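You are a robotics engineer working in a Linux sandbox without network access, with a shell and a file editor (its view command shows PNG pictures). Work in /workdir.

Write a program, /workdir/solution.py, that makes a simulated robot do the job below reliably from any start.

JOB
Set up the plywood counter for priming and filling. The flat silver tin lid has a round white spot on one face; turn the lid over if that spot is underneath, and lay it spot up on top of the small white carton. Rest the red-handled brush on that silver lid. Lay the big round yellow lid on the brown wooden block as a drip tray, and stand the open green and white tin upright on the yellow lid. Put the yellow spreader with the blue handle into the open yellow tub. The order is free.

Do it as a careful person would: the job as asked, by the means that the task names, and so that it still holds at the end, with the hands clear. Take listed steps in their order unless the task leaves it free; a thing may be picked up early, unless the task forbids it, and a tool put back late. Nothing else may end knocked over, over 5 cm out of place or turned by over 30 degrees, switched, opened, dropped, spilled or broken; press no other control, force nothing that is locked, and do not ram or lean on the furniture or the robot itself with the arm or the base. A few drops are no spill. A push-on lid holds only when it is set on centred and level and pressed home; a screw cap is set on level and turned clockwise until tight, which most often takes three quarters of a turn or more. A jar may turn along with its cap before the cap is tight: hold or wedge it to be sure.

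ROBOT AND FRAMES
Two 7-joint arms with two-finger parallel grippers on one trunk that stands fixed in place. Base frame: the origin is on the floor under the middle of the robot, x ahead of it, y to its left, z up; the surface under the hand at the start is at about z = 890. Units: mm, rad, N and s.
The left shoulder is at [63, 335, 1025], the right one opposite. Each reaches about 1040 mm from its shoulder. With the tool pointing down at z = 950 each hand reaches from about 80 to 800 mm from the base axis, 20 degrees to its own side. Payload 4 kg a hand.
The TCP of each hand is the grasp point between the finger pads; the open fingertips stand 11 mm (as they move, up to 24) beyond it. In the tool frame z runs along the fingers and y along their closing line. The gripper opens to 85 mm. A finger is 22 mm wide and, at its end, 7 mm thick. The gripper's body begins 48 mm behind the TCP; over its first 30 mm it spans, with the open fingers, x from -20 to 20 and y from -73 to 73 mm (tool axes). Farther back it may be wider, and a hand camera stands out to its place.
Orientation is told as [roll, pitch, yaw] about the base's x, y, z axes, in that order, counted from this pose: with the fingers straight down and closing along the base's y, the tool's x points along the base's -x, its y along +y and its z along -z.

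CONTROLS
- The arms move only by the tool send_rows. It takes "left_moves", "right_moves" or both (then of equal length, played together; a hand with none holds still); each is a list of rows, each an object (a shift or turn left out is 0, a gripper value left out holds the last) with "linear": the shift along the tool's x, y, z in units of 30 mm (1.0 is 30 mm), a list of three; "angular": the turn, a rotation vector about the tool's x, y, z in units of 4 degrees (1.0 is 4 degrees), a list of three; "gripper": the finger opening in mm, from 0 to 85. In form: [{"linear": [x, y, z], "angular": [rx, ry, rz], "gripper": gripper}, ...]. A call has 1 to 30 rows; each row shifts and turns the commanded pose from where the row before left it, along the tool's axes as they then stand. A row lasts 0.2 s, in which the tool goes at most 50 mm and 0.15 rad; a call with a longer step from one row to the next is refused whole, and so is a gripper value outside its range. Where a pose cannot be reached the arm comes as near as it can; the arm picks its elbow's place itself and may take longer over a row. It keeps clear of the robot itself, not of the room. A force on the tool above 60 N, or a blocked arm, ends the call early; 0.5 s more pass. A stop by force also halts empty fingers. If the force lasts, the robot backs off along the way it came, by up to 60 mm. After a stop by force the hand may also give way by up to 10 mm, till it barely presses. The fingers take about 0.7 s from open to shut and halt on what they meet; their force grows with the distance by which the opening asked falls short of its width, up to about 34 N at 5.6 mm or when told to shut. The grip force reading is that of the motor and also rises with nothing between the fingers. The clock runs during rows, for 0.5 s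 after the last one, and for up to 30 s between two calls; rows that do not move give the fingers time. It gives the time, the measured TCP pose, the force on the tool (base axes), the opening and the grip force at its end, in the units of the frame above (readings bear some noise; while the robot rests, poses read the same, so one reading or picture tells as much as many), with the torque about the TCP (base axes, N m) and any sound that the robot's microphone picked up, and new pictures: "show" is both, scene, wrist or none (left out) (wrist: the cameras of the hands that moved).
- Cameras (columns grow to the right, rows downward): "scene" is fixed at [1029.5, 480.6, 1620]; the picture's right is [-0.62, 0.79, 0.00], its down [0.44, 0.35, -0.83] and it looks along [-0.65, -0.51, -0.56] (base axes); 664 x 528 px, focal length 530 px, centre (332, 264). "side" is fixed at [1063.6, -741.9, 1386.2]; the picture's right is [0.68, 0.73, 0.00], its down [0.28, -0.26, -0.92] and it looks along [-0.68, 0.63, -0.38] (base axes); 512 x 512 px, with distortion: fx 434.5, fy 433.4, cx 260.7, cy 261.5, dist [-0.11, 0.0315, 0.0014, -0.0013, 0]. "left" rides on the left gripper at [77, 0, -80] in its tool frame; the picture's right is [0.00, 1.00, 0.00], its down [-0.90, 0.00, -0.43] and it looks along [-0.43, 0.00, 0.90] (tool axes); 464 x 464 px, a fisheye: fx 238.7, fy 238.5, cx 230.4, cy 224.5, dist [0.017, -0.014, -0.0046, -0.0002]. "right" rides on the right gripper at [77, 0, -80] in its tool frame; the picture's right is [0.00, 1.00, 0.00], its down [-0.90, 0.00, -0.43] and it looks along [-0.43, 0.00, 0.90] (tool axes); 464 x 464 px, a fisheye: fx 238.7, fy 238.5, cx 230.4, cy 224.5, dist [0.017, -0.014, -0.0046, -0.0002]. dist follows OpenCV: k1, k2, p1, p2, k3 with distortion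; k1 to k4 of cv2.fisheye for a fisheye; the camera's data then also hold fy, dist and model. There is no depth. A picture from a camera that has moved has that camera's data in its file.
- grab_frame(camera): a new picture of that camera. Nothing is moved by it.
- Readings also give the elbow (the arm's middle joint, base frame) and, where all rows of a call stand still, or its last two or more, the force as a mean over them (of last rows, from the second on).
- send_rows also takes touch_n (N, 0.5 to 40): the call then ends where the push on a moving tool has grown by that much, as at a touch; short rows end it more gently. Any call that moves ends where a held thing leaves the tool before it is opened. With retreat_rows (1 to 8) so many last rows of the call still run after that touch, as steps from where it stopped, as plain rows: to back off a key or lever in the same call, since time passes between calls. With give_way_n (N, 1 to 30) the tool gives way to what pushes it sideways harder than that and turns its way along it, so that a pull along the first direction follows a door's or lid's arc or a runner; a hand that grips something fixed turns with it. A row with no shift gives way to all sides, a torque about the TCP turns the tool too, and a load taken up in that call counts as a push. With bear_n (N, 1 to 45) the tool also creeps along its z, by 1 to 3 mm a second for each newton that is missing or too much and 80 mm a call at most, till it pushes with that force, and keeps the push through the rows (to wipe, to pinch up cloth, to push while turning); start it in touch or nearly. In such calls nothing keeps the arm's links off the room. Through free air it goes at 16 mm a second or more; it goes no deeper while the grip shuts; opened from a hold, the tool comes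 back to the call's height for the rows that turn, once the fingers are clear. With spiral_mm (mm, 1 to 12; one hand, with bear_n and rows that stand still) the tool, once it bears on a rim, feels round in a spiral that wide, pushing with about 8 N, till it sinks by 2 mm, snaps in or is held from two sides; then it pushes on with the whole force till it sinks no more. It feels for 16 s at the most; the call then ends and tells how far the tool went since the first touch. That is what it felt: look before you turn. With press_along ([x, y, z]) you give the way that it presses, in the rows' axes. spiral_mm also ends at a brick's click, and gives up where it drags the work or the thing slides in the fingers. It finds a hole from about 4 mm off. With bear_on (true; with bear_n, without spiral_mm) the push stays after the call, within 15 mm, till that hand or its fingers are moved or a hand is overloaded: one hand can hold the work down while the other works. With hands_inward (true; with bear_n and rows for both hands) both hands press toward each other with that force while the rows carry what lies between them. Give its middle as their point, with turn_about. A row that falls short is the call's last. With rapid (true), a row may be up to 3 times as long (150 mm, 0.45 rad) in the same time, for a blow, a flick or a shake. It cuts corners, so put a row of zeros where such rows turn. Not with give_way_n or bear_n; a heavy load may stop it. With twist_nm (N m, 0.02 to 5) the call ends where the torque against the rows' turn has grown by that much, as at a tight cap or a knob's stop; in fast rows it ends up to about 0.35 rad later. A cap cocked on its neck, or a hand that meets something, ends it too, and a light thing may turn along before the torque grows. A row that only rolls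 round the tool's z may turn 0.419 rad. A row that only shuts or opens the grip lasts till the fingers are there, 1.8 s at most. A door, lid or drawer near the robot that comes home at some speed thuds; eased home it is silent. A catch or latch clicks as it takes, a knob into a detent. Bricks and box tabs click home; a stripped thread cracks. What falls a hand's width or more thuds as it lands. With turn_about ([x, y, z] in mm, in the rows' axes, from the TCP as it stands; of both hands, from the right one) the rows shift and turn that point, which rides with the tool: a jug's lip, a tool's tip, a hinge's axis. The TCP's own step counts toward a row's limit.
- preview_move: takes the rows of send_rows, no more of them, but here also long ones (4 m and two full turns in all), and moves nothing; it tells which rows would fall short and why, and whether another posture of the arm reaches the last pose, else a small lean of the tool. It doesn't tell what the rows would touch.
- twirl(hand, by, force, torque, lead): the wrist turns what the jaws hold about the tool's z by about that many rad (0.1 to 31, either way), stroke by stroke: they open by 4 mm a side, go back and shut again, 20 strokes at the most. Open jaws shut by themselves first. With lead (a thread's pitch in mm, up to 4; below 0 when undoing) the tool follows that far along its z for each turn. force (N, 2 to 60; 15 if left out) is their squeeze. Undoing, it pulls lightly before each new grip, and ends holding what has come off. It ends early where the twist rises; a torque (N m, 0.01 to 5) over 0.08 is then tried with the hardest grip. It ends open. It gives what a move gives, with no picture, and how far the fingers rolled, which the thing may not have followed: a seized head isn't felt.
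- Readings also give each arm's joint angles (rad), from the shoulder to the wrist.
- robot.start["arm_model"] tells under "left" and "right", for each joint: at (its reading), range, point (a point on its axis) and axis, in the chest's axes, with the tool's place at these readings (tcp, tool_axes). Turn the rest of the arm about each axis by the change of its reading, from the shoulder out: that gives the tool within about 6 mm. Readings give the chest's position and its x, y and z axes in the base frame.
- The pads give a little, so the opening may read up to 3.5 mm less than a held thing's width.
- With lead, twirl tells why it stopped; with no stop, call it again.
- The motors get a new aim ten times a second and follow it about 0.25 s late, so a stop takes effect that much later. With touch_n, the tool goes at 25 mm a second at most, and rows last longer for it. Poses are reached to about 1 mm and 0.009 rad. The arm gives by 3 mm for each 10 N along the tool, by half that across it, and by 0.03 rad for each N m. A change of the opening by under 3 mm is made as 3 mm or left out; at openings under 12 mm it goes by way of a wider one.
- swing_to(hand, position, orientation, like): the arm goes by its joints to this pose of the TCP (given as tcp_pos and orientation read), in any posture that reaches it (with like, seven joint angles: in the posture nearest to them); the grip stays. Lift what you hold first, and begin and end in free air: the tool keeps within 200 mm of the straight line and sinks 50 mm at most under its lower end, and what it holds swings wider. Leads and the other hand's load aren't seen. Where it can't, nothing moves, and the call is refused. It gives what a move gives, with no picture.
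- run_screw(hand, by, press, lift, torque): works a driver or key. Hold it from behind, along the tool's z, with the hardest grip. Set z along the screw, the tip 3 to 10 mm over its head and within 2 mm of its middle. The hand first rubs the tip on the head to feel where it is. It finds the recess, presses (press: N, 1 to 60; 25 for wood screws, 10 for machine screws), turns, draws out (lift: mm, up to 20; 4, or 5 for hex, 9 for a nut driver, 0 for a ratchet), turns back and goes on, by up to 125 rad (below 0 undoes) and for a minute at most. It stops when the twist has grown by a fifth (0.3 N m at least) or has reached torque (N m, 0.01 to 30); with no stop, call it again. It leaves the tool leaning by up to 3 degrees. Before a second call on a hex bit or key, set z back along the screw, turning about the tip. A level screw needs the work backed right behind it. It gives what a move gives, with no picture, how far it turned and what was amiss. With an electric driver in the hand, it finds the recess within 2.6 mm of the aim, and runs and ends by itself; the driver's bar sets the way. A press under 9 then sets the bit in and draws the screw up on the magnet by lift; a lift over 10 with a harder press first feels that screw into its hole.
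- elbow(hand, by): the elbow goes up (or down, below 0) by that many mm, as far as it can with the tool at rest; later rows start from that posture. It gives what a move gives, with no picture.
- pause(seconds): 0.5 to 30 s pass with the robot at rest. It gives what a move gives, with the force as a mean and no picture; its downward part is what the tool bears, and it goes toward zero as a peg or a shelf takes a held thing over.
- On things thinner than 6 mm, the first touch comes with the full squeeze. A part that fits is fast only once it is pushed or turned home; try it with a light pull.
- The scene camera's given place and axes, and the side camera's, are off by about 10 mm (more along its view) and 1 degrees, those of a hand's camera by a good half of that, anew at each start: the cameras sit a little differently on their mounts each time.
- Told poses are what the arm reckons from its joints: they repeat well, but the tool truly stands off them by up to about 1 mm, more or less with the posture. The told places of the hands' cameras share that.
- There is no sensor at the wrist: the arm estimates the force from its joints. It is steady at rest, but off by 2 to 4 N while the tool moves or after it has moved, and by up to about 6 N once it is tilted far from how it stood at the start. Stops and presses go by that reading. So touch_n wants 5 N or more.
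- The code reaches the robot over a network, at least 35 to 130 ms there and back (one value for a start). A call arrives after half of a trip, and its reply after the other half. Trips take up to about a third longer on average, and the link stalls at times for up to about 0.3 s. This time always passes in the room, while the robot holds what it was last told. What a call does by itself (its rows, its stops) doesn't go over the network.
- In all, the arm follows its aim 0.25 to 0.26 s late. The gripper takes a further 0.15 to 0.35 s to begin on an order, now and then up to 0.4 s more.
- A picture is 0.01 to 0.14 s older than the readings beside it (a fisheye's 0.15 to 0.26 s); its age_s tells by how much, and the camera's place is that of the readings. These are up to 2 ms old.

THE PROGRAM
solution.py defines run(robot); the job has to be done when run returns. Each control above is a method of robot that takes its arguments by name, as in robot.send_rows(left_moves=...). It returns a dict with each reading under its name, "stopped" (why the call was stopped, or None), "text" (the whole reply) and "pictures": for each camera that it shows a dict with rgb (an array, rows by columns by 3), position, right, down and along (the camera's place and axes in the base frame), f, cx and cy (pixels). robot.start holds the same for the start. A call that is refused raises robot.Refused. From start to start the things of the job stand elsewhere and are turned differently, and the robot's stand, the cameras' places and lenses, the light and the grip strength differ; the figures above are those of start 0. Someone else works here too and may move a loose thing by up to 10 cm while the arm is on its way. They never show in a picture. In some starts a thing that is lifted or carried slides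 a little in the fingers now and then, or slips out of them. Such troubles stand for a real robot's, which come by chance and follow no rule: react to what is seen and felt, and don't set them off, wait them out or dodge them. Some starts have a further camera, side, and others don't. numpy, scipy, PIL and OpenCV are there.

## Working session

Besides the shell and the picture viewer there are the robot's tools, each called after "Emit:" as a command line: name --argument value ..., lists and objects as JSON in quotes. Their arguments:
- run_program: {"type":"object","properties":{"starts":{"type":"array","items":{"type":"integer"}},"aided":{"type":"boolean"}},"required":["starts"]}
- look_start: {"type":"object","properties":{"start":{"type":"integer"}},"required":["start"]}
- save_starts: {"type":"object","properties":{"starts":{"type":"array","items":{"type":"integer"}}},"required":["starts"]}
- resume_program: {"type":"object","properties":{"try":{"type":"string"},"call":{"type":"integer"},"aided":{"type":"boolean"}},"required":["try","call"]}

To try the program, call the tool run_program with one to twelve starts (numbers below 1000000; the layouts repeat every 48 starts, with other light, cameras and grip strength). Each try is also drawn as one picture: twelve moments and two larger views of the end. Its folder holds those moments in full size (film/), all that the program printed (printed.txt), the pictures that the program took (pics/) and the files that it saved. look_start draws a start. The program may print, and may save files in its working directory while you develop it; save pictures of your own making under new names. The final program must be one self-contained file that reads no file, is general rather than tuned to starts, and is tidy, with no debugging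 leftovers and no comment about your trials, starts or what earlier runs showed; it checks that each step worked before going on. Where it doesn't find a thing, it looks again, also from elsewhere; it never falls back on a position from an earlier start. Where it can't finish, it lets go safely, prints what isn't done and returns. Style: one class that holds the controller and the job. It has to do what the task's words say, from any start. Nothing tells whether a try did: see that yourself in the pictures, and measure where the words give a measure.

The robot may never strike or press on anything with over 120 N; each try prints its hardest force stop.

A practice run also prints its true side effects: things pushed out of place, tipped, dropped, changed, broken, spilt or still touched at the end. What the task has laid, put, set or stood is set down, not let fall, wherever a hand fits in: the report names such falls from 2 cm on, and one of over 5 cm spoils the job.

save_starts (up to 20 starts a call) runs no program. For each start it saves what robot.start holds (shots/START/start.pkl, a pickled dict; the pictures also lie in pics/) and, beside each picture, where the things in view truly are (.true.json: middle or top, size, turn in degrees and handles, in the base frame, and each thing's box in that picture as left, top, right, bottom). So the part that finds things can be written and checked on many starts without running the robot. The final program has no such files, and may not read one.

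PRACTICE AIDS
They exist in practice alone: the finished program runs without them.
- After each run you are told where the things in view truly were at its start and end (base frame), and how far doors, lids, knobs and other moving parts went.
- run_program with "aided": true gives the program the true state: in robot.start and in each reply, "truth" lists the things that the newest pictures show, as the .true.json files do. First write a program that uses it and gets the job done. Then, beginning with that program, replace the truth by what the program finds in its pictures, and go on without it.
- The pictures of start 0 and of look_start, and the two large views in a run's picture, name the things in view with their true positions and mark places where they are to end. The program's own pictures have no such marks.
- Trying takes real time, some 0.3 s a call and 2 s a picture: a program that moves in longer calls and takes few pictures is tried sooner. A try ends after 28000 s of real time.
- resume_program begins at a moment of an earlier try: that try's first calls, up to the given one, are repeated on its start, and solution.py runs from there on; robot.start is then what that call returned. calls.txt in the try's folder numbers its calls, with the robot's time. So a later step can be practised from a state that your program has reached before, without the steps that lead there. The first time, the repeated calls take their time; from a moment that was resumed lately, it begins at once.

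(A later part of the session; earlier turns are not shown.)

```bash
cd /workdir; ls; ls src; wc -l src/*; cat src/head.py
```

```text
__pycache__
base.py
both.sh
c1.py
c2.py
c3.py
c4.py
cam.py
data.py
exp.py
kin.py
mont.py
off.py
pics
runs
shots
solution.py
src
start0
t1.py
t2.py
tile.py
tools_common.py
v
v1.py
v2.py
v3.py
v4.py
v5.py
v6.py
collect.py
head.py
job_test.py
motion.py
vision.py
   30 src/collect.py
  137 src/head.py
   67 src/job_test.py
  456 src/motion.py
  261 src/vision.py
  951 total
"""Sets up the counter for priming and filling.

The hand cameras find the things. Both lids are too wide for the jaws, so each is slid
over an edge of the counter and taken by its faces. The tin is carried by its wall, the
brush and the spreader by their handles. Every step is looked at again before the next.
Units are mm, N and, for headings, dips and rolls, degrees. A pose is a 4 x 4 matrix.
"""
from types import SimpleNamespace

import cv2
import numpy as np
from scipy import ndimage, sparse
from scipy.optimize import least_squares
from scipy.sparse.csgraph import dijkstra
from scipy.spatial.transform import Rotation

HANDS = ("left", "right")
TOP = 890.0
DEPTH = 900.0
UP = np.array([0.0, 0.0, 1.0])
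TOOL_AT_ZERO = np.diag([-1.0, 1.0, -1.0])
WRIST = 309.0

# Half length, half width and height. A thing's pose is at the middle of its underside.
SIZE = {
    "silver lid": (56.0, 56.0, 9.0),
    "yellow lid": (97.0, 97.0, 21.0),
    "tin": (52.0, 52.0, 70.0),
    "tub": (91.0, 91.0, 178.0),
    "carton": (47.5, 47.5, 110.0),
    "block": (100.0, 80.0, 27.0),
    "brush": (102.5, 19.0, 14.0),
    "spreader": (82.5, 32.0, 16.0),
}
ROUND = ("silver lid", "yellow lid", "tin", "tub")
LIDS = ("silver lid", "yellow lid")
GOAL = {"yellow lid": "block", "tin": "yellow lid", "spreader": "tub",
        "silver lid": "carton", "brush": "silver lid"}

# Log ratios of red to green and of green to blue, against those of the bare counter.
COLOURS = {"pale": (-0.02, -0.01), "brown": (0.15, 0.26), "yellow": (0.19, 0.85),
           "red": (0.55, 0.02), "blue": (-0.4, -0.5), "green": (-0.25, 0.05)}
# The convex parts of each thing, in the order of the search: colours and shape. A round
# shape is a lower and an upper radius. A flat one is x and half width at each of its ends.
# The last two numbers are the heights of the underside and the top.
PARTS = {
    "tub": [("yellow", (80, 91, 0, 178))],
    "yellow lid": [("yellow", (97, 97, 0, 21))],
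    "block": [("brown", (-100, 80, 100, 80, 0, 27))],
    "tin": [("grey green dark", (52, 52, 0, 70)), ("grey", (52, 52, 69, 70))],
    "carton": [("grey blue dark", (-47.5, 47.5, 47.5, 47.5, 0, 110))],
    "silver lid": [("grey", (56, 56, 0, 9))],
    "spreader": [("blue", (-82.5, 12, 8, 12, 2, 14)), ("yellow", (8, 12, 82.5, 32, 7, 9))],
    "brush": [("red", (-102.5, 10.5, 26, 10.5, 2, 11)), ("brown", (57, 19, 102.5, 19, 3, 11))],
    "counter": [("wood", (0, 440, DEPTH, 440, 0, 0))],
}


class CounterJob:
    """The controller of both arms and the job that they do."""

    def __init__(self, robot):
        self.robot = robot
        self.now = robot.start
        self.random = np.random.default_rng(0)
        self.arms = {hand: self.read_arm(hand) for hand in HANDS}
        self.held = {hand: None for hand in HANDS}
        self.things = {}
        self.clutter = []
        self.counter = None
        self.mounts = {camera: np.eye(4) for camera in robot.start["pictures"]}
        self.white = {}

    # ---------------------------------------------------------------- geometry

    @staticmethod
    def towards(heading):
        angle = np.radians(heading)
        return np.stack([np.cos(angle), np.sin(angle), np.zeros_like(angle)], -1)

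    @staticmethod
    def bearing(vector):
        return float(np.degrees(np.arctan2(vector[1], vector[0])))

    @staticmethod
    def pose(position, axes=np.eye(3)):
        result = np.eye(4)
        result[:3, :3], result[:3, 3] = axes, position
        return result

    @staticmethod
    def turn(axis, degrees):
        cos, sin = np.cos(np.radians(degrees)), np.sin(np.radians(degrees))
        first, second = {"x": (1, 2), "y": (2, 0), "z": (0, 1)}[axis]
        result = np.eye(3)
        result[first, first] = result[second, second] = cos
        result[first, second], result[second, first] = -sin, sin
        return result

    def flat(self, position, heading=0.0):
        return self.pose(position, self.turn("z", heading))

    def aim(self, heading, dip, roll):
        """Tool axes. The camera is below the tool at roll 0 and above it at roll 180."""
        return self.turn("z", heading) @ self.turn("y", 90 + dip) @ self.turn("z", roll)

    def shifted(self, pose, shift):
        return self.pose(pose[:3, 3] + shift, pose[:3, :3])

    @staticmethod
    def apply(pose, points):
        return points @ np.swapaxes(pose[..., :3, :3], -1, -2) + pose[..., None, :3, 3]

    @staticmethod
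    def between(first, last, shares):
        """Poses on the straight way from first to last; the shares run along axis -3."""
        shares = np.asarray(shares)[:, None]
        delta = np.swapaxes(first[..., :3, :3], -1, -2) @ last[..., :3, :3]
        spin = Rotation.from_matrix(delta.reshape(-1, 3, 3)).as_rotvec()[:, None] * shares
        result = np.repeat(first[..., None, :, :], len(shares), -3)
        result[..., :3, :3] @= Rotation.from_rotvec(spin.reshape(-1, 3)).as_matrix().reshape(
            result[..., :3, :3].shape)
        result[..., :3, 3] += shares * (last - first)[..., None, :3, 3]
        return result

    def ring(self, radius, height, count):
        return radius * self.towards(np.arange(count) * 360.0 / count) + height * UP

    def at(self, name):
        return self.things[name][:3, 3]

    def heading(self, name):
        return self.bearing(self.things[name][:3, 0])

    def top_of(self, name):
        return self.at(name) + SIZE[name][2] * self.things[name][:3, 2]
```

```bash
cd /workdir; cat src/motion.py
```

```text
    # -------------------------------------------------------------- kinematics

    def read_arm(self, hand):
        model = self.now["arm_model"][hand]
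        chest = self.pose(self.now["chest position"], np.array(self.now["chest axes"]).T)
        points = self.apply(chest, np.array(model["point"] + [model["tcp"]]))
        axes = np.array(model["axis"]) @ chest[:3, :3].T
        axes /= np.linalg.norm(axes, axis=1, keepdims=True)
        cross = np.array([np.cross(np.eye(3), axis) for axis in axes])
        tool = Rotation.from_matrix(chest[:3, :3] @ np.array(model["tool_axes"]).T).as_matrix()
        low, high = np.array(model["range"]).T
        return SimpleNamespace(at=np.array(model["at"]), low=low, high=high, points=points,
                               axes=axes, cross=cross, cross2=cross @ cross, tool=tool)

    def forward(self, hand, joints):
        """Tool poses, joint points and joint axes for a batch of postures."""
        arm = self.arms[hand]
        change = (np.atleast_2d(joints) - arm.at)[..., None, None]
        turns = np.eye(3) + np.sin(change) * arm.cross + (1 - np.cos(change)) * arm.cross2
        frame = np.tile(np.eye(3), (len(change), 1, 1))
        points, axes = [np.tile(arm.points[0], (len(change), 1))], []
        for joint, link in enumerate(np.diff(arm.points, axis=0)):
            axes.append(frame @ arm.axes[joint])
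            frame = frame @ turns[:, joint]
            points.append(points[-1] + frame @ link)
        tools = np.tile(np.eye(4), (len(change), 1, 1))
        tools[:, :3, :3], tools[:, :3, 3] = frame @ arm.tool, points[-1]
        return tools, np.stack(points[:-1], 1), np.stack(axes, 1)

    def inverse(self, hand, targets, joints, rounds=5):
        """The postures near the given ones that reach the targets, and which of them do."""
        arm = self.arms[hand]
        for _ in range(rounds):
            tools, points, axes = self.forward(hand, joints)
            delta = targets[:, :3, :3] @ np.swapaxes(tools[:, :3, :3], 1, 2)
            error = np.hstack([(targets - tools)[:, :3, 3] / 300,
                               Rotation.from_matrix(delta).as_rotvec()])
            lever = np.cross(axes, tools[:, None, :3, 3] - points) / 300
            columns = np.concatenate([lever, axes], 2)
            square = np.swapaxes(columns, 1, 2) @ columns + 0.002 * np.eye(6)
            step = (columns @ np.linalg.solve(square, error[..., None]))[..., 0]
            step *= np.minimum(1, 0.6 / (np.abs(step).max(1, keepdims=True) + 1e-9))
            joints = np.clip(joints + step, arm.low + 0.08, arm.high - 0.08)
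        return joints, np.linalg.norm(error, axis=1) < 0.006

    def all_postures(self, hand, targets):
        """Rough postures for each target: the elbow all round, shoulder and wrist both ways."""
        tool, points, axes = (part[0] for part in self.forward(hand, np.zeros(7)))
        straight = np.column_stack([np.cross(axes[3], UP), axes[3], UP])
        signs = np.sign([axis @ straight[:, 2 - n % 2] for n, axis in enumerate(axes)])
        upper, fore = np.linalg.norm(points[[3, 5]] - points[[1, 3]], axis=1)
        line = targets[:, :3, 3] - WRIST * targets[:, :3, 2] - points[1]
        length = np.linalg.norm(line, axis=1)[:, None, None]
        line = line[:, None] / length
        level = np.cross(UP, line) / np.linalg.norm(line[..., :2], axis=-1, keepdims=True)
        swivel = self.towards(np.arange(-135, 136, 9.0))
        hinge = swivel[:, :1] * level + swivel[:, 1:2] * np.cross(line, level)
        lift = np.arccos(np.clip((upper ** 2 + length ** 2 - fore ** 2) / (2 * upper * length), -1, 1))
        limb = np.cos(lift) * line + np.sin(lift) * np.cross(line, hinge)
        lower = (length * line - upper * limb) / fore
        frames = [np.stack([np.cross(hinge, z), hinge, z], -1) for z in (limb, lower)]
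        bend = np.arccos(np.clip((limb * lower).sum(-1, keepdims=True), -1, 1))
        hand_frame = targets[:, None, :3, :3] @ tool[:3, :3].T @ straight

        def both_ways(axes):
            angles = np.stack([np.arctan2(axes[..., 1, 2], axes[..., 0, 2]),
                               np.arccos(np.clip(axes[..., 2, 2], -1, 1)),
                               np.arctan2(axes[..., 2, 1], -axes[..., 2, 0])], -1)
            return angles, angles * (1, -1, 1) - np.copysign((np.pi, 0, np.pi), angles)

        return signs * np.concatenate(
            [np.concatenate([shoulder, bend, wrist], -1)
             for shoulder in both_ways(straight.T @ frames[0])
             for wrist in both_ways(np.swapaxes(frames[1], -1, -2) @ hand_frame)], 1)

    def joints(self, hand):
        return np.array(self.now[hand + "_joint angles"])

    def width(self, hand):
        return self.now[hand + "_width"]

    def tool(self, hand):
        axes = Rotation.from_euler("xyz", self.now[hand + "_orientation"]).as_matrix()
        return self.pose(self.now[hand + "_tcp_pos"], axes @ TOOL_AT_ZERO)

    @staticmethod
    def other(hand):
        return HANDS[1 - HANDS.index(hand)]

    # --------------------------------------------------------------- clearance

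    @staticmethod
    def tip(width):
        """How far the fingertips stand beyond the TCP at this opening."""
        return np.sqrt(57 ** 2 - (width / 2 - 7) ** 2) - 33.4

    def on_corner(self, point, axes, width):
        """The tool pose that puts the lowest part of the fingertips on this point."""
        across = np.clip(-6 * axes[2, :2], -1, 1) * [11, width / 2 + 7]
        return self.pose(point - axes @ [*across, self.tip(width)], axes)

    def hand_balls(self, width):
        """Balls (x, y, z, radius) in the tool frame that fill the hand and its cameras."""
        half, tip = width / 2, self.tip(width)
        link = np.array([7, half + 18, tip - 50, 11])
        knuckle = np.array([7, 52 + 0.09 * width, -68 - 0.2 * width, 11])
        quarter = [(7.5, half + 3.5, tip - 3.5, 3.5), link, (link + knuckle) / 2, knuckle,
                   *[(4.5, half + 6.5, tip - back, 6.5) for back in (12, 24, 35)]]
        balls = [np.multiply(ball, (x, y, 1, 1))
                 for ball in quarter for x in (1, -1) for y in (1, -1)]
        balls += [(0, y, z, 20) for y in (-22, 22) for z in (-68, -90)]
        balls += [(0, 0, -118, 38), (0, 0, -150, 39), (0, 0, -190, 42), (0, 0, -230, 43),
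                  (0, 0, -270, 50), (0, 0, -WRIST, 55), (-45, 0, -92, 16), (-45, 0, -113, 16),
                  (78, 0, -100, 24), (55, -25, -163, 26), (55, 25, -163, 26)]
        return np.array(balls, float)

    def thing_balls(self, name):
        length, breadth, height = SIZE[name]
        if name == "tin":
            radius = 12.0
            points = np.vstack([self.ring(length - radius, z, 10) for z in (12, 35, 58)])
        elif name in LIDS:
            radius = height / 2
            points = np.vstack([self.ring(share * (length - radius), radius, count)
                                for share, count in ((1, 24), (0.55, 10), (0, 1))])
        else:
            radius = height / 2
            points = [(x, 0, radius) for x in np.linspace(-1, 1, 11) * (length - radius)]
            points += [(length - radius, y * (breadth - radius), radius) for y in (-1, 1)]
        return np.column_stack([points, np.full(len(points), radius)])

    def load_balls(self, width, load):
        """The balls of the hand, followed by those of what it holds."""
        if load is None:
            return self.hand_balls(width)
        balls = self.thing_balls(load.name)
        balls[:, :3] = self.apply(load.hold, balls[:, :3])
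        return np.vstack([self.hand_balls(width), balls])

    @staticmethod
    def link_balls(points):
        shares = np.array([0.25, 0.5, 0.75, 1.0])[:, None]
        upper = points[:, 1:2] + shares * (points[:, 3:4] - points[:, 1:2])
        fore = points[:, 3:4] + shares * (points[:, 5:6] - points[:, 3:4])
        return np.concatenate([upper, fore], 1), np.array([52, 50, 55, 66, 52, 46, 50, 55.0])

    def arm_balls(self, hand, loaded=True):
        """Where the whole arm is now, in the base frame."""
        links, radii = self.link_balls(self.forward(hand, self.joints(hand))[1])
        balls = self.load_balls(self.width(hand), self.held[hand] if loaded else None)
        balls[:, :3] = self.apply(self.tool(hand), balls[:, :3])
        return np.vstack([np.column_stack([links[0], radii]), balls])

    def solid(self, pose, size, circle=None):
        """A box, or with circle a disc or a tube of that middle radius, standing on the pose."""
        middle = self.shifted(pose, pose[:3, 2] * size[2] / 2)
        return np.linalg.inv(middle), np.array([size[0], size[1], size[2] / 2]), circle

    def thing_solid(self, name):
        length, breadth, height = SIZE[name]
        if name == "tub":
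            return self.solid(self.things[name], (5, 5, height), length - 4)
        return self.solid(self.things[name], SIZE[name], 0 if name in ROUND else None)

    def solids(self, skip=()):
        """The counter, the worktop and wall on its right, and all that stands on it."""
        gone = {load.name for load in self.held.values() if load} | set(skip)
        result = [self.thing_solid(name) for name in self.things if name not in gone]
        if self.counter is None:
            return result + [self.solid(self.flat((1170, 0, 0)), (1000, 900, TOP + 200))]
        frame, span = self.counter.frame, self.counter.span
        if "counter" not in gone:
            result.append(self.solid(frame @ self.flat((1000, -1000, -900)), (1000, 1000, 900)))
        for start, height in ((span, 45), (span + 170, 250), (span + 330, 2000)):
            side = frame @ self.flat((0, -start - 1000, -900))
            result.append(self.solid(side, (3000, 1000, 900 + height)))
        return result + self.clutter

    def body_solids(self):
        """The robot's plate, mast, head and arm feet, and a fence that no arm crosses behind."""
        feet = [self.solid(self.flat((*arm.points[0, :2], 700)), (50, 50, 380), 0)
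                for arm in self.arms.values()]
        return [self.solid(self.flat((32, 0, 0)), (135, 465, 745)),
                self.solid(self.flat((-60, 0, 700)), (42, 42, 800), 0),
                self.solid(self.flat((-560, 0, 0)), (500, 5, 2000)),
                self.solid(self.flat((-30, 0, 1460)), (100, 130, 160))] + feet

    def distance(self, points, solids):
        """From each point to the nearest solid; below zero inside one."""
        result = np.full(points.shape[:-1], 1e4)
        for inward, half, circle in solids:
            local = np.abs(points @ inward[:3, :3].T + inward[:3, 3])
            if circle is not None:
                local[..., 0] = np.abs(np.hypot(local[..., 0], local[..., 1]) - circle)
                local[..., 1] = 0
            local -= half
            outside = np.sqrt((np.maximum(local, 0) ** 2).sum(-1))
            result = np.minimum(result, outside + np.minimum(local.max(-1), 0))
        return result

    def inside(self, points):
        """How far the points lie within the counter's near and left edges."""
        local = (points - self.counter.frame[:3, 3]) @ self.counter.frame[:3, :3]
        return np.minimum(local[..., 0], -local[..., 1])

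    def hand_gap(self, tools, balls, solids):
        points = self.apply(tools, balls[:, :3])
        return (self.distance(points, solids) - balls[:, 3]).min(-1)

    def arm_gap(self, hand, joints, balls, solids):
        """The room left between the arm's links and the solids, and all of it and the robot."""
        tools, points, _ = self.forward(hand, joints)
        links, radii = self.link_balls(points)
        coarse = np.vstack([[(0, 0, -10, 42), (0, 45, -60, 36), (0, -45, -60, 36)],
                            balls[balls[:, 3] > 21], balls[len(self.hand_balls(0)):][::2]])
        ends = self.apply(tools, coarse[:, :3])
        every = np.concatenate([links[:, 2:], ends], 1)
        sizes = np.concatenate([radii[2:], coarse[:, 3]])
        others = self.arm_balls(self.other(hand))
        others = others[(others[:, 3] > 10) | (np.arange(len(others)) % 4 == 0)]
        apart = np.sqrt(np.maximum(
            (every ** 2).sum(-1)[..., None] + (others[:, :3] ** 2).sum(-1)
            - 2 * every @ others[:, :3].T, 0))
        own = np.linalg.norm(ends[:, :, None] - links[:, None, :4], axis=-1)
        return np.min([(self.distance(links[:, 1:7], solids) - radii[1:7]).min(1) - 10,
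                       (self.distance(every, self.body_solids()) - sizes).min(1),
                       (apart - sizes[:, None] - others[:, 3]).min((1, 2)) - 25,
                       (own - coarse[:, 3, None] - radii[:4]).min((1, 2))], 0)

    # ---------------------------------------------------------------- planning

    def choose(self, hand, options, width, skip=(), load=None, need=3.0):
        """The best of (cost, poses) options that the arm can follow, with its first posture."""
        if not options:
            return None
        keys = np.array([poses for _, poses in options])
        legs = [self.between(keys[:, n], keys[:, n + 1], (1 / 3, 2 / 3, 1))
                for n in range(keys.shape[1] - 1)]
        paths = np.concatenate([keys[:, :1]] + legs, 1)
        wrists = paths[..., :3, 3] - WRIST * paths[..., :3, 2]
        reach = np.linalg.norm(wrists - self.arms[hand].points[1], axis=-1)
        usable = np.flatnonzero((reach.min(1) > 265) & (reach.max(1) < 723))
        balls, solids = self.load_balls(width, load), self.solids(skip)
        gaps = self.hand_gap(paths[usable], balls, solids).min(1)
        costs = np.array([options[n][0] for n in usable]) + np.clip(need + 20 - gaps, 0, 20) / 10
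        costs += np.clip(reach.max(1)[usable] - 690, 0, None) / 30
        order = [n for n in np.argsort(costs) if gaps[n] > need]
        best = None
        for start in range(0, min(len(order), 120), 15):
            batch = order[start:start + 15]
            if best and best.cost < costs[batch[0]] + 1.0:
                break
            postures, strain = self.postures(hand, paths[usable[batch]], balls)
            total = strain + costs[batch]
            winner = int(np.argmin(total))
            if np.isfinite(total[winner]) and (best is None or total[winner] < best.cost):
                index = usable[batch[winner]]
                best = SimpleNamespace(hand=hand, cost=total[winner], joints=postures[winner],
                                       poses=list(keys[index]), index=index)
        return best

    def strain(self, hand, joints, balls, solids):
        """How awkward each posture is; endless where it is at a stop or touches something."""
        arm = self.arms[hand]
        slack = np.minimum(joints - arm.low, arm.high - joints).min(1)
        result, free = np.full(len(joints), np.inf), slack > 0.13
        if free.any():
            gap = self.arm_gap(hand, joints[free], balls, solids)
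            result[free] = np.where(gap > 15, np.clip(60 - gap, 0, None) / 25, np.inf)
        return result + 6 * np.clip(0.5 - slack, 0, None)

    def postures(self, hand, paths, balls, tries=8):
        """For each path the posture to begin it in, and how awkward the arm gets on it."""
        present, solids = self.joints(hand), self.solids()
        rough = [self.all_postures(hand, paths[:, step]) for step in (0, paths.shape[1] // 2)]
        rating = np.max([self.strain(hand, joints.reshape(-1, 7), balls, solids)
                         for joints in rough], 0).reshape(len(paths), -1)
        rating = np.minimum(rating, 50) + 0.3 * np.linalg.norm(rough[0] - present, axis=2)
        rating += 0.5 * self.random.random(rating.shape)
        seeds = np.take_along_axis(rough[0], np.argsort(rating)[:, :tries, None], 1)
        seeds[:, -1] = present
        paths = np.repeat(paths, tries, 0)
        first, valid = self.inverse(hand, paths[:, 0], seeds.reshape(-1, 7), 10)
        worst, joints = np.where(valid, 0, np.inf), first.copy()
        for step in range(paths.shape[1]):
            alive = np.flatnonzero(np.isfinite(worst))
            if len(alive):
                joints[alive], valid = self.inverse(hand, paths[alive, step], joints[alive])
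                strain = self.strain(hand, joints[alive], balls, solids)
                worst[alive] = np.maximum(worst[alive], np.where(valid, strain, np.inf))
        worst = (worst + 0.3 * np.linalg.norm(first - present, axis=1)).reshape(-1, tries)
        pick = np.arange(len(worst)), worst.argmin(1)
        return first.reshape(-1, tries, 7)[pick], worst[pick]

    def route(self, hand, goal, level):
        """A clear way in joint space, as a list of legs. With level, the load doesn't tilt."""
        arm, start, load = self.arms[hand], self.joints(hand), self.held[hand]
        balls, solids = self.load_balls(self.width(hand), load), self.solids()
        upward = self.forward(hand, start)[0][0, 2, :3]

        def room(joints):
            tools = self.forward(hand, joints)[0]
            gaps = [self.hand_gap(tools, balls, solids), self.arm_gap(hand, joints, balls, solids)]
            if load:
                middle = (tools @ load.hold)[:, :3, 3]
                gaps += [self.inside(middle), TOP + 340 - middle[:, 2]]
            return np.min(gaps, 0)

        ends = np.array([start, goal])
        spare = room(ends) - 2

        def leg(first, last):
            """The postures from first towards last as far as they are clear, and if all are."""
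            count = int(np.abs(last - first).max() / 0.05) + 2
            joints, valid = np.linspace(first, last, count), np.ones(count, bool)
            if level:
                tools = self.forward(hand, joints)[0]
                tilted = tools[:, :3, :3] @ upward
                spin = np.cross(tilted, UP)
                spin *= (np.arccos(np.clip(tilted[:, 2], -1, 1))
                         / (np.linalg.norm(spin, axis=1) + 1e-9))[:, None]
                tools[:, :3, :3] = Rotation.from_rotvec(spin).as_matrix() @ tools[:, :3, :3]
                joints, valid = self.inverse(hand, tools, joints)
                valid[1:] &= np.abs(np.diff(joints, axis=0)).max(1) < 0.15
            away = np.abs(joints[:, None] - ends).max(2)
            valid &= room(joints) > np.minimum((spare + 40 * away).min(1), 35)
            valid[0] = True
            return (joints, True) if valid.all() else (joints[:np.argmin(valid)], False)

        legs = self.connect(start, goal, leg, arm.low + 0.15, arm.high - 0.15)
        if legs is None:
            return None
        for _ in range(50 if len(legs) > 1 else 0):
            points = [(n, k) for n, part in enumerate(legs) for k in range(len(part))]
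            (a, i), (b, k) = (points[n] for n in np.sort(self.random.choice(len(points), 2)))
            if a < b:
                cut, clear = leg(legs[a][i], legs[b][k])
                if clear:
                    legs[a:b + 1] = [part for part in (legs[a][:i + 1], cut, legs[b][k:])
                                     if len(part) > 1]
        return legs

    def connect(self, start, goal, leg, low, high):
        """Grows a tree of legs from each end until the two meet."""
        direct, clear = leg(start, goal)
        if clear:
            return [direct]
        trees = [[(start, None, None)], [(goal, None, None)]]

        def grow(tree, target):
            nearest = int(np.argmin([np.abs(node[0] - target).sum() for node in tree]))
            part, whole = leg(tree[nearest][0], target)
            if len(part) > 2 or whole:
                tree.append((part[-1], nearest, part))
                return True, whole
            return False, False

        def branch(tree):
            node, parts = tree[-1], []
            while node[1] is not None:
                parts.append(node[2])
                node = tree[node[1]]
            return parts

        for count in range(1500):
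            ours, theirs = trees[count % 2], trees[1 - count % 2]
            centre = start + self.random.random() * (goal - start)
            if count % 4 > 1:
                centre = ours[self.random.integers(len(ours))][0]
            target = np.clip(centre + self.random.normal(0, min(1.2, 0.3 + count / 200), 7),
                             low, high)
            if grow(ours, target)[0] and grow(theirs, ours[-1][0])[1]:
                return branch(trees[0])[::-1] + [part[::-1] for part in branch(trees[1])]
        return None

    # ------------------------------------------------------------------ moving

    def command(self, control, **arguments):
        """Calls a control of the robot and keeps its readings. False if stopped or refused."""
        try:
            reply = getattr(self.robot, control)(**arguments)
        except self.robot.Refused:
            return False
        self.now = {**self.now, **reply}
        return not reply["stopped"]

    def swing(self, hand, joints):
        tool = self.forward(hand, joints)[0][0]
        axes = tool[:3, :3] @ TOOL_AT_ZERO
        yaw = np.arctan2(axes[1, 0], axes[0, 0])
        rest = self.turn("z", -np.degrees(yaw)) @ axes
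        angles = [np.arctan2(-rest[1, 2], rest[1, 1]), np.arctan2(-rest[2, 0], rest[0, 0]), yaw]
        return self.command("swing_to", hand=hand, position=tool[:3, 3].tolist(),
                            orientation=np.array(angles).tolist(), like=joints.tolist())

    def waypoints(self, hand, leg):
        """As few postures of a leg as keep the swings between them on it."""
        result, first = [], 0
        places = self.forward(hand, leg)[0][:, :3, 3]
        while first < len(leg) - 1:
            last = first + 1
            while last + 1 < len(leg):
                part = slice(first, last + 2)
                count = last + 2 - first
                bent = np.abs(leg[part] - np.linspace(leg[first], leg[last + 1], count)).max()
                bow = places[part] - np.linspace(places[first], places[last + 1], count)
                if bent > 0.025 or np.abs(bow).max() > 40:
                    break
                last += 1
            result.append(leg[last])
            first = last
        return result

    def travel(self, plan, level=False):
        """Takes the arm through free air to where a plan begins."""
        hand = plan.hand
        for _ in range(3):
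            if np.abs(self.joints(hand) - plan.joints).max() < 0.06:
                return self.move(hand, plan.poses[:1])
            legs = self.route(hand, plan.joints, level)
            if legs is None:
                return False
            if all(self.swing(hand, joints) and self.still_holds(hand)
                   for leg in legs for joints in self.waypoints(hand, leg)):
                return self.move(hand, plan.poses[:1]) if self.miss(hand, plan.poses[0]) > 8 else True
            if not self.still_holds(hand):
                return False
        return False

    def miss(self, hand, pose):
        return np.linalg.norm(self.tool(hand)[:3, 3] - pose[:3, 3])

    def move(self, hand, poses, step=25.0, opening=None, **manner):
        """Moves the tool in straight lines through the poses. False if it didn't get there."""
        rows, last = [], self.tool(hand)
        for pose in poses:
            angle = Rotation.from_matrix(last[:3, :3].T @ pose[:3, :3]).magnitude()
            count = int(max(np.linalg.norm(pose[:3, 3] - last[:3, 3]), 300 * angle) / step) + 1
            for following in self.between(last, pose, np.arange(1, count + 1) / count):
                delta = np.linalg.inv(last) @ following
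                spin = Rotation.from_matrix(delta[:3, :3]).as_rotvec(degrees=True)
                rows.append({"linear": (delta[:3, 3] / 30).tolist(), "angular": (spin / 4).tolist()})
                last = following
        if opening is not None:
            rows[0]["gripper"] = opening
        return all(self.command("send_rows", **{hand + "_moves": rows[n:n + 30]}, **manner)
                   for n in range(0, len(rows), 30)) and self.miss(hand, last) < 10

    def jaws(self, hand, opening):
        if opening == 0 or abs(self.width(hand) - opening) > 3:
            self.command("send_rows", **{hand + "_moves": [{"gripper": float(opening)}]})

    def still_holds(self, hand):
        load = self.held[hand]
        return load is None or self.width(hand) > 0.5 * load.width
```

```bash
cd /workdir; cat src/vision.py
```

```text
    # ---------------------------------------------------------------- pictures

    def make_view(self, camera, picture):
        """A picture with its camera's pose and lens, and a mask of what the robot leaves free."""
        axes = np.column_stack([picture[key] for key in ("right", "down", "along")])
        view = SimpleNamespace(
            camera=camera, frame=self.pose(picture["position"], axes), rgb=picture["rgb"],
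            focal=np.array([picture["f"], picture.get("fy", picture["f"])]),
            centre=np.array([picture["cx"], picture["cy"]]),
            dist=picture.get("dist", np.zeros(5)), fisheye=picture.get("model") == "fisheye")
        lit = (cv2.blur(view.rgb, (9, 9)).max(2) > 10).astype(np.uint8)
        view.free = cv2.erode(lit, np.ones((17, 17)))
        for hand in HANDS:
            balls = self.arm_balls(hand, loaded=False)
            local = self.apply(np.linalg.inv(self.eye(view)), balls[:, :3])
            sizes = view.focal[0] * (1.2 * balls[:, 3] + 6) / np.linalg.norm(local, axis=1)
            for pixel, size, depth in zip(self.project(view, balls[:, :3]), sizes, local[:, 2]):
                if depth > 20 and np.abs(pixel).max() < 2000:
                    cv2.circle(view.free, pixel.astype(int).tolist(), int(size), 0, -1)
        if camera in HANDS:
            palm = self.project(view, self.apply(self.tool(camera), np.array([[28.0, 0, -52]])))
            view.free[int(palm[0, 1]):] = 0
        return view

    def eye(self, view):
        return view.frame @ self.mounts[view.camera]

    def project(self, view, points):
        frame = self.eye(view)
        local = (points - frame[:3, 3]) @ frame[:3, :3]
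        plane, k = local[..., :2] / np.maximum(local[..., 2:], 1e-3), view.dist
        square = (plane ** 2).sum(-1, keepdims=True) + 1e-12
        if view.fisheye:
            angle = np.arctan(np.sqrt(square))
            plane = plane * angle / np.sqrt(square) * np.polyval([*k[::-1], 1], angle ** 2)
        else:
            skew = np.array([k[3], k[2]])
            plane = (plane * (np.polyval([k[4], k[1], k[0], 1], square) + 2 * plane @ skew[:, None])
                     + square * skew)
        return np.where(square < (6 if view.fisheye else 1.5), view.centre + view.focal * plane, -1e4)

    @staticmethod
    def sample(image, pixels, blend=cv2.INTER_NEAREST):
        spots = pixels.reshape(-1, pixels.shape[-2], 2).astype(np.float32)
        return cv2.remap(image, spots, None, blend).reshape(pixels.shape[:-1] + image.shape[2:])

    @staticmethod
    def grid(height, step=4.0):
        """Points on a level plane over the whole counter, with x along the first axis."""
        x, y = np.mgrid[80:1320:step, -660:620:step]
        return np.stack([x, y, np.full_like(x, height)], -1)

    @staticmethod
    def tones(view):
        """Log brightness and the two log colour ratios of each pixel."""
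        logs = np.log(cv2.GaussianBlur(view.rgb.astype(np.float32), (0, 0), 1.0) + 8)
        return np.dstack([logs.mean(2), logs[..., 0] - logs[..., 1], logs[..., 1] - logs[..., 2]])

    def balance(self, views):
        """Takes the bare counter, which fills most of these views, as each camera's white."""
        points = self.grid(TOP, 10.0)[30:90, 25:100]
        for camera in self.mounts:
            found = []
            for view in (view for view in views if view.camera == camera):
                pixels = self.project(view, points)
                found.append(self.sample(self.tones(view), pixels)[self.sample(view.free, pixels) > 0])
            found = np.vstack(found)
            usual = np.median(found, 0)
            self.white[camera] = np.median(found[np.abs(found - usual).max(1) < 0.15], 0)

    def develop(self, view):
        """Gives each pixel its share of each colour, and a shade in which edges show."""
        tones = self.tones(view) - self.white[view.camera]
        near = np.array([(np.hypot(tones[..., 1] - a, tones[..., 2] - b) + 1e-3) ** -3
                         for a, b in COLOURS.values()], np.float32)
        view.masks = dict(zip(COLOURS, near / near.sum(0)))
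        pale, lit = view.masks["pale"], tones[..., 0] > -0.8
        cool = np.clip((-tones[..., 1] - tones[..., 2] - 0.018) / 0.032, 0, 1)
        view.masks.update(wood=pale * lit * (1 - cool), grey=pale * lit * cool, dark=pale * ~lit)
        mix = np.array([[1, 1, 1], [2, -1, -1], [1, 1, -2]]) / np.array([[1], [3], [3]])
        linear = np.exp(tones @ mix)
        view.shades = (linear @ np.array([[0.33, 1.5, 0], [0.33, -1.5, 1.5], [0.33, 0, -1.5]])
                       ).astype(np.float32)
        return view

    def shows(self, view, pixels, colours):
        return sum(self.sample(view.masks[colour], pixels) for colour in colours.split())

    def hidden(self, view, points, skip):
        """Which points the robot, the picture's border or another thing hides from this view."""
        way = self.eye(view)[:3, 3] - points
        rays = points[..., None, :] + way[..., None, :] * np.geomspace(5, 330, 16)[:, None]
        solids = [self.solid(pose, SIZE[name], 0 if name in ROUND else None)
                  for name, pose in self.things.items() if name not in skip]
        return ((self.distance(rays, solids).min(-1) < 0)
                | (self.sample(view.free, self.project(view, points)) == 0))

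    # ------------------------------------------------------------------ shapes

    def corners(self, shape):
        *outline, low, high = shape
        if len(outline) == 2:
            return np.vstack([self.ring(outline[0], low, 48), self.ring(outline[1], high, 48)])
        return np.array([(x, side * half, z) for x, half in (outline[:2], outline[2:])
                         for side in (1, -1) for z in (low, high)], float)

    def silhouette(self, view, shape, pose, count=48):
        """Points round a part's outline in its own frame, their pixels and outward normals."""
        corners = self.corners(shape)
        local = self.apply(np.linalg.inv(self.eye(view)) @ pose, corners)
        plane = (local[:, :2] / np.maximum(local[:, 2:], 10)).astype(np.float32)
        hull = cv2.convexHull(plane, returnPoints=False)[:, 0]
        loop = corners[np.append(hull, hull[0])]
        run = np.append(0, np.cumsum(np.linalg.norm(np.diff(loop, axis=0), axis=1)))
        places = (np.arange(count) + 0.5) * run[-1] / count + np.array([[0], [-2], [2]])
        points = np.stack([np.interp(places, run, part, period=run[-1]) for part in loop.T], -1)
        pixels, before, after = self.project(view, self.apply(pose, points))
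        normals = (after - before)[:, ::-1] * (1, -1)
        return points[0], pixels, normals / (np.linalg.norm(normals, axis=1, keepdims=True) + 1e-9)

    def edges(self, name, pose, view, reach):
        """Where a thing's outline really runs in a view, within reach pixels of where it should."""
        found = []
        steps = np.arange(-reach - 3, reach + 3.1, 0.5)
        for colours, shape in PARTS[name]:
            points, pixels, normals = self.silhouette(view, shape, pose)
            lines = pixels[:, None] + steps[:, None] * normals[:, None]
            inward = ndimage.uniform_filter1d(self.shows(view, lines, colours), 5, 1)
            left, right = (self.sample(view.shades, lines + normals[:, None, ::-1] * side, cv2.INTER_LINEAR)
                           for side in ((1, -1), (-1, 1)))
            shades = (left + right) / 2
            slope = np.linalg.norm(shades[:, 8:-4] - shades[:, 4:-8], axis=2)
            slope = slope / (slope + 2 * np.linalg.norm((left - right)[:, 6:-6], axis=2) + 0.06)
            match = inward[:, 2:-10] * (0.35 + 0.65 * slope) - inward[:, 10:-2] * (0.35 - 0.35 * slope)
            best = np.argmax(match * (1 - 0.2 * (steps[6:-6] / reach) ** 2), 1)
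            rows = np.arange(len(best))
            seen = (~self.hidden(view, self.apply(pose, points), [name])
                    & (self.sample(view.free, lines[:, [0, -1]]).min(1) > 0))
            if name == "counter":
                seen &= (points[:, 0] < 1) | (points[:, 1] > 439)
            spacing = np.minimum(np.linalg.norm(pixels - np.roll(pixels, 1, 0), axis=1), 8) / 8
            found.append(np.column_stack([points, lines[rows, best + 6], normals,
                                          np.clip(match[rows, best], 0, 1), spacing])[seen])
        found = np.vstack(found)
        return SimpleNamespace(name=name, view=view, points=found[:, :3], pixels=found[:, 3:5],
                               normals=found[:, 5:7], match=found[:, 7], weight=found[:, 8])

    def nudged(self, pose, change):
        """The pose moved by three shifts and three turns (degrees) along its own axes."""
        return pose @ self.pose(change[:3], Rotation.from_rotvec(change[3:], True).as_matrix())

    def fit(self, poses, views, play, calibrate=False, reaches=(9, 5, 3)):
        """Moves the things, and with calibrate the cameras too, until their outlines match."""
        names, cameras = list(poses), list(self.mounts) if calibrate else []
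        scale = np.array([play] * len(names) + [
            np.array([5, 5, 7, 0.6, 0.6, 0.6]) * (1 if camera in HANDS else 2) for camera in cameras])
        values = np.zeros(scale.size)

        def placed(values):
            changes = values.reshape(-1, 6) * scale
            for camera, change in zip(cameras, changes[len(names):]):
                self.mounts[camera] = self.nudged(np.eye(4), change)
            return {name: self.nudged(poses[name], change) for name, change in zip(names, changes)}

        def misses(values):
            now = placed(values)
            return np.concatenate([[]] + [
                ((self.project(edge.view, self.apply(now[edge.name], edge.points)) - edge.pixels)
                 * edge.normals).sum(1) for edge in edges])

        for reach in reaches:
            now = placed(values)
            edges = [self.edges(name, now[name], view, reach) for name in names for view in views]
            trust = np.concatenate([edge.weight * np.clip(edge.match - 0.25, 0, 1) for edge in edges])
            miss = misses(values)
            slopes = np.column_stack([(misses(values + step) - miss) / 1e-3
                                      for step in 1e-3 * np.eye(len(values))])
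            change = np.zeros_like(values)
            for softness in (reach, reach / 2, reach / 3, reach / 3):
                weights = trust / (1 + ((miss + slopes @ change) / softness) ** 2)
                change = -np.linalg.solve(slopes.T * weights @ slopes + np.eye(len(values)),
                                          slopes.T * weights @ miss + values)
            values = values + change
        return placed(values)

    def agreement(self, name, pose, views):
        """How well a thing's outline shows at this pose (0 to 1), and how much of it is in view."""
        edges = [self.edges(name, pose, view, 1.5) for view in views]
        seen = sum(edge.weight.sum() for edge in edges)
        return sum(edge.weight @ edge.match for edge in edges) / (seen + 1), seen

    # ----------------------------------------------------------------- finding

    def plan_view(self, views, height, colours):
        """For each point of a level plane, the share of the views in which it has one of these
        colours, and the edge that they agree on, as a complex number of twice its angle."""
        points, total, weights = self.grid(height), 0.0, 0.1
        for view in views:
            pixels, way = self.project(view, points), self.eye(view)[:3, 3] - points
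            weight = self.sample(view.free, pixels) * np.clip(way[..., 2], 0, None) / np.linalg.norm(way, axis=-1)
            along, across = np.gradient(self.sample(view.shades, pixels, cv2.INTER_LINEAR), axis=(0, 1))
            slope = (along + 1j * across) ** 2
            edge = slope.sum(-1) / (np.abs(slope).sum(-1) + 0.001)
            total = total + weight * np.array([self.shows(view, pixels, colours), edge.real, edge.imag])
            weights = weights + weight
        return (total / weights).astype(np.float32)

    def stencils(self, shape, heading):
        """Filters for a plan view: a part's top against a band round it, and its edges."""
        outline = self.corners(shape) @ self.turn("z", heading).T / 4 + 31
        inner = np.zeros((63, 63), np.uint8)
        cv2.fillConvexPoly(inner, cv2.convexHull((16 * outline[:, 1::-1]).astype(np.int32)), 1, shift=4)
        depth = ndimage.distance_transform_edt(inner) - ndimage.distance_transform_edt(1 - inner)
        plus, minus, rim = (depth > 0) & (depth < 7), (depth < 0) & (depth > -4), np.abs(depth) < 1.5
        along, across = np.gradient(ndimage.gaussian_filter(depth, 1.5))
        edge = rim * np.exp(2j * np.arctan2(across, along)) * 1.5 / rim.sum()
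        return np.array([plus / plus.sum() - minus / minus.sum(), edge.real, edge.imag], np.float32)

    def guesses(self, name, views, height, count=4):
        """The likeliest free poses of a thing that lies level at this height."""
        headings = [0] if name in ROUND else np.arange(0, 360 if len(PARTS[name]) > 1 else 180, 10)
        scores = 0.0
        for colours, shape in PARTS[name]:
            plan = self.plan_view(views, height + shape[-1], colours)
            scores += np.array([sum(map(cv2.filter2D, plan, [-1] * 3, self.stencils(shape, heading)))
                                for heading in headings])
        points, best = self.grid(height), scores.max(0)
        peaks = (best == ndimage.maximum_filter(best, 7)) & (best > 0.15) & self.on_counter(points, -5)
        order = np.argsort(-best[peaks])[:5 * count]
        poses = [self.flat(point, headings[turn]) for point, turn
                 in zip(points[peaks][order], scores.argmax(0)[peaks][order])]
        return [pose for pose in poses if self.room_for(name, pose) > -25][:count]

    def room_for(self, name, pose):
        """The gap between a thing at this pose and the others; below zero where they overlap."""
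        middle = UP * SIZE[name][2] / 2
        corners = np.vstack([self.corners(shape) for _, shape in PARTS[name]]) - middle
        points = np.vstack([middle + share * corners for share in (0.2, 0.6, 1)])
        solids = [self.solid(self.things[other] @ self.flat(-100 * UP),
                             np.add(SIZE[other], 100 * UP), 0 if other in ROUND else None)
                  for other in self.things if other != name and self.at(other)[2] < pose[2, 3] + 12]
        return self.distance(self.apply(pose, points), solids).min()

    def find_counter(self, views):
        """Finds the counter's near, left and right edges as steps in the share of warm colours."""
        points, warm = self.grid(TOP), self.plan_view(views, TOP, "wood brown yellow red")[0]
        x, y = points[:, 0, 0], points[0, :, 1]
        rise = ndimage.gaussian_filter1d(np.median(warm[:, np.abs(y) < 300], 1), 2, order=1)
        near = x[np.argmax(rise * (x < 600))]
        rise = ndimage.gaussian_filter1d(np.median(warm[(x > near) & (x < near + 800)], 0), 2, order=1)
        left, right = y[np.argmin(rise * (y > 200))], y[np.argmax(rise * (y < -200))]
        pose = self.fit({"counter": self.flat((near, left - 440, TOP))}, views,
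                        (20, 20, 0.1, 0.01, 0.01, 3))["counter"]
        self.counter = SimpleNamespace(frame=pose @ self.flat((0, 440, 0)), span=left - right)

    def on_counter(self, points, margin):
        local = (points - self.counter.frame[:3, 3]) @ self.counter.frame[:3, :3]
        return ((self.inside(points) > margin) & (local[..., 0] < DEPTH - margin)
                & (-local[..., 1] < self.counter.span - margin))
```

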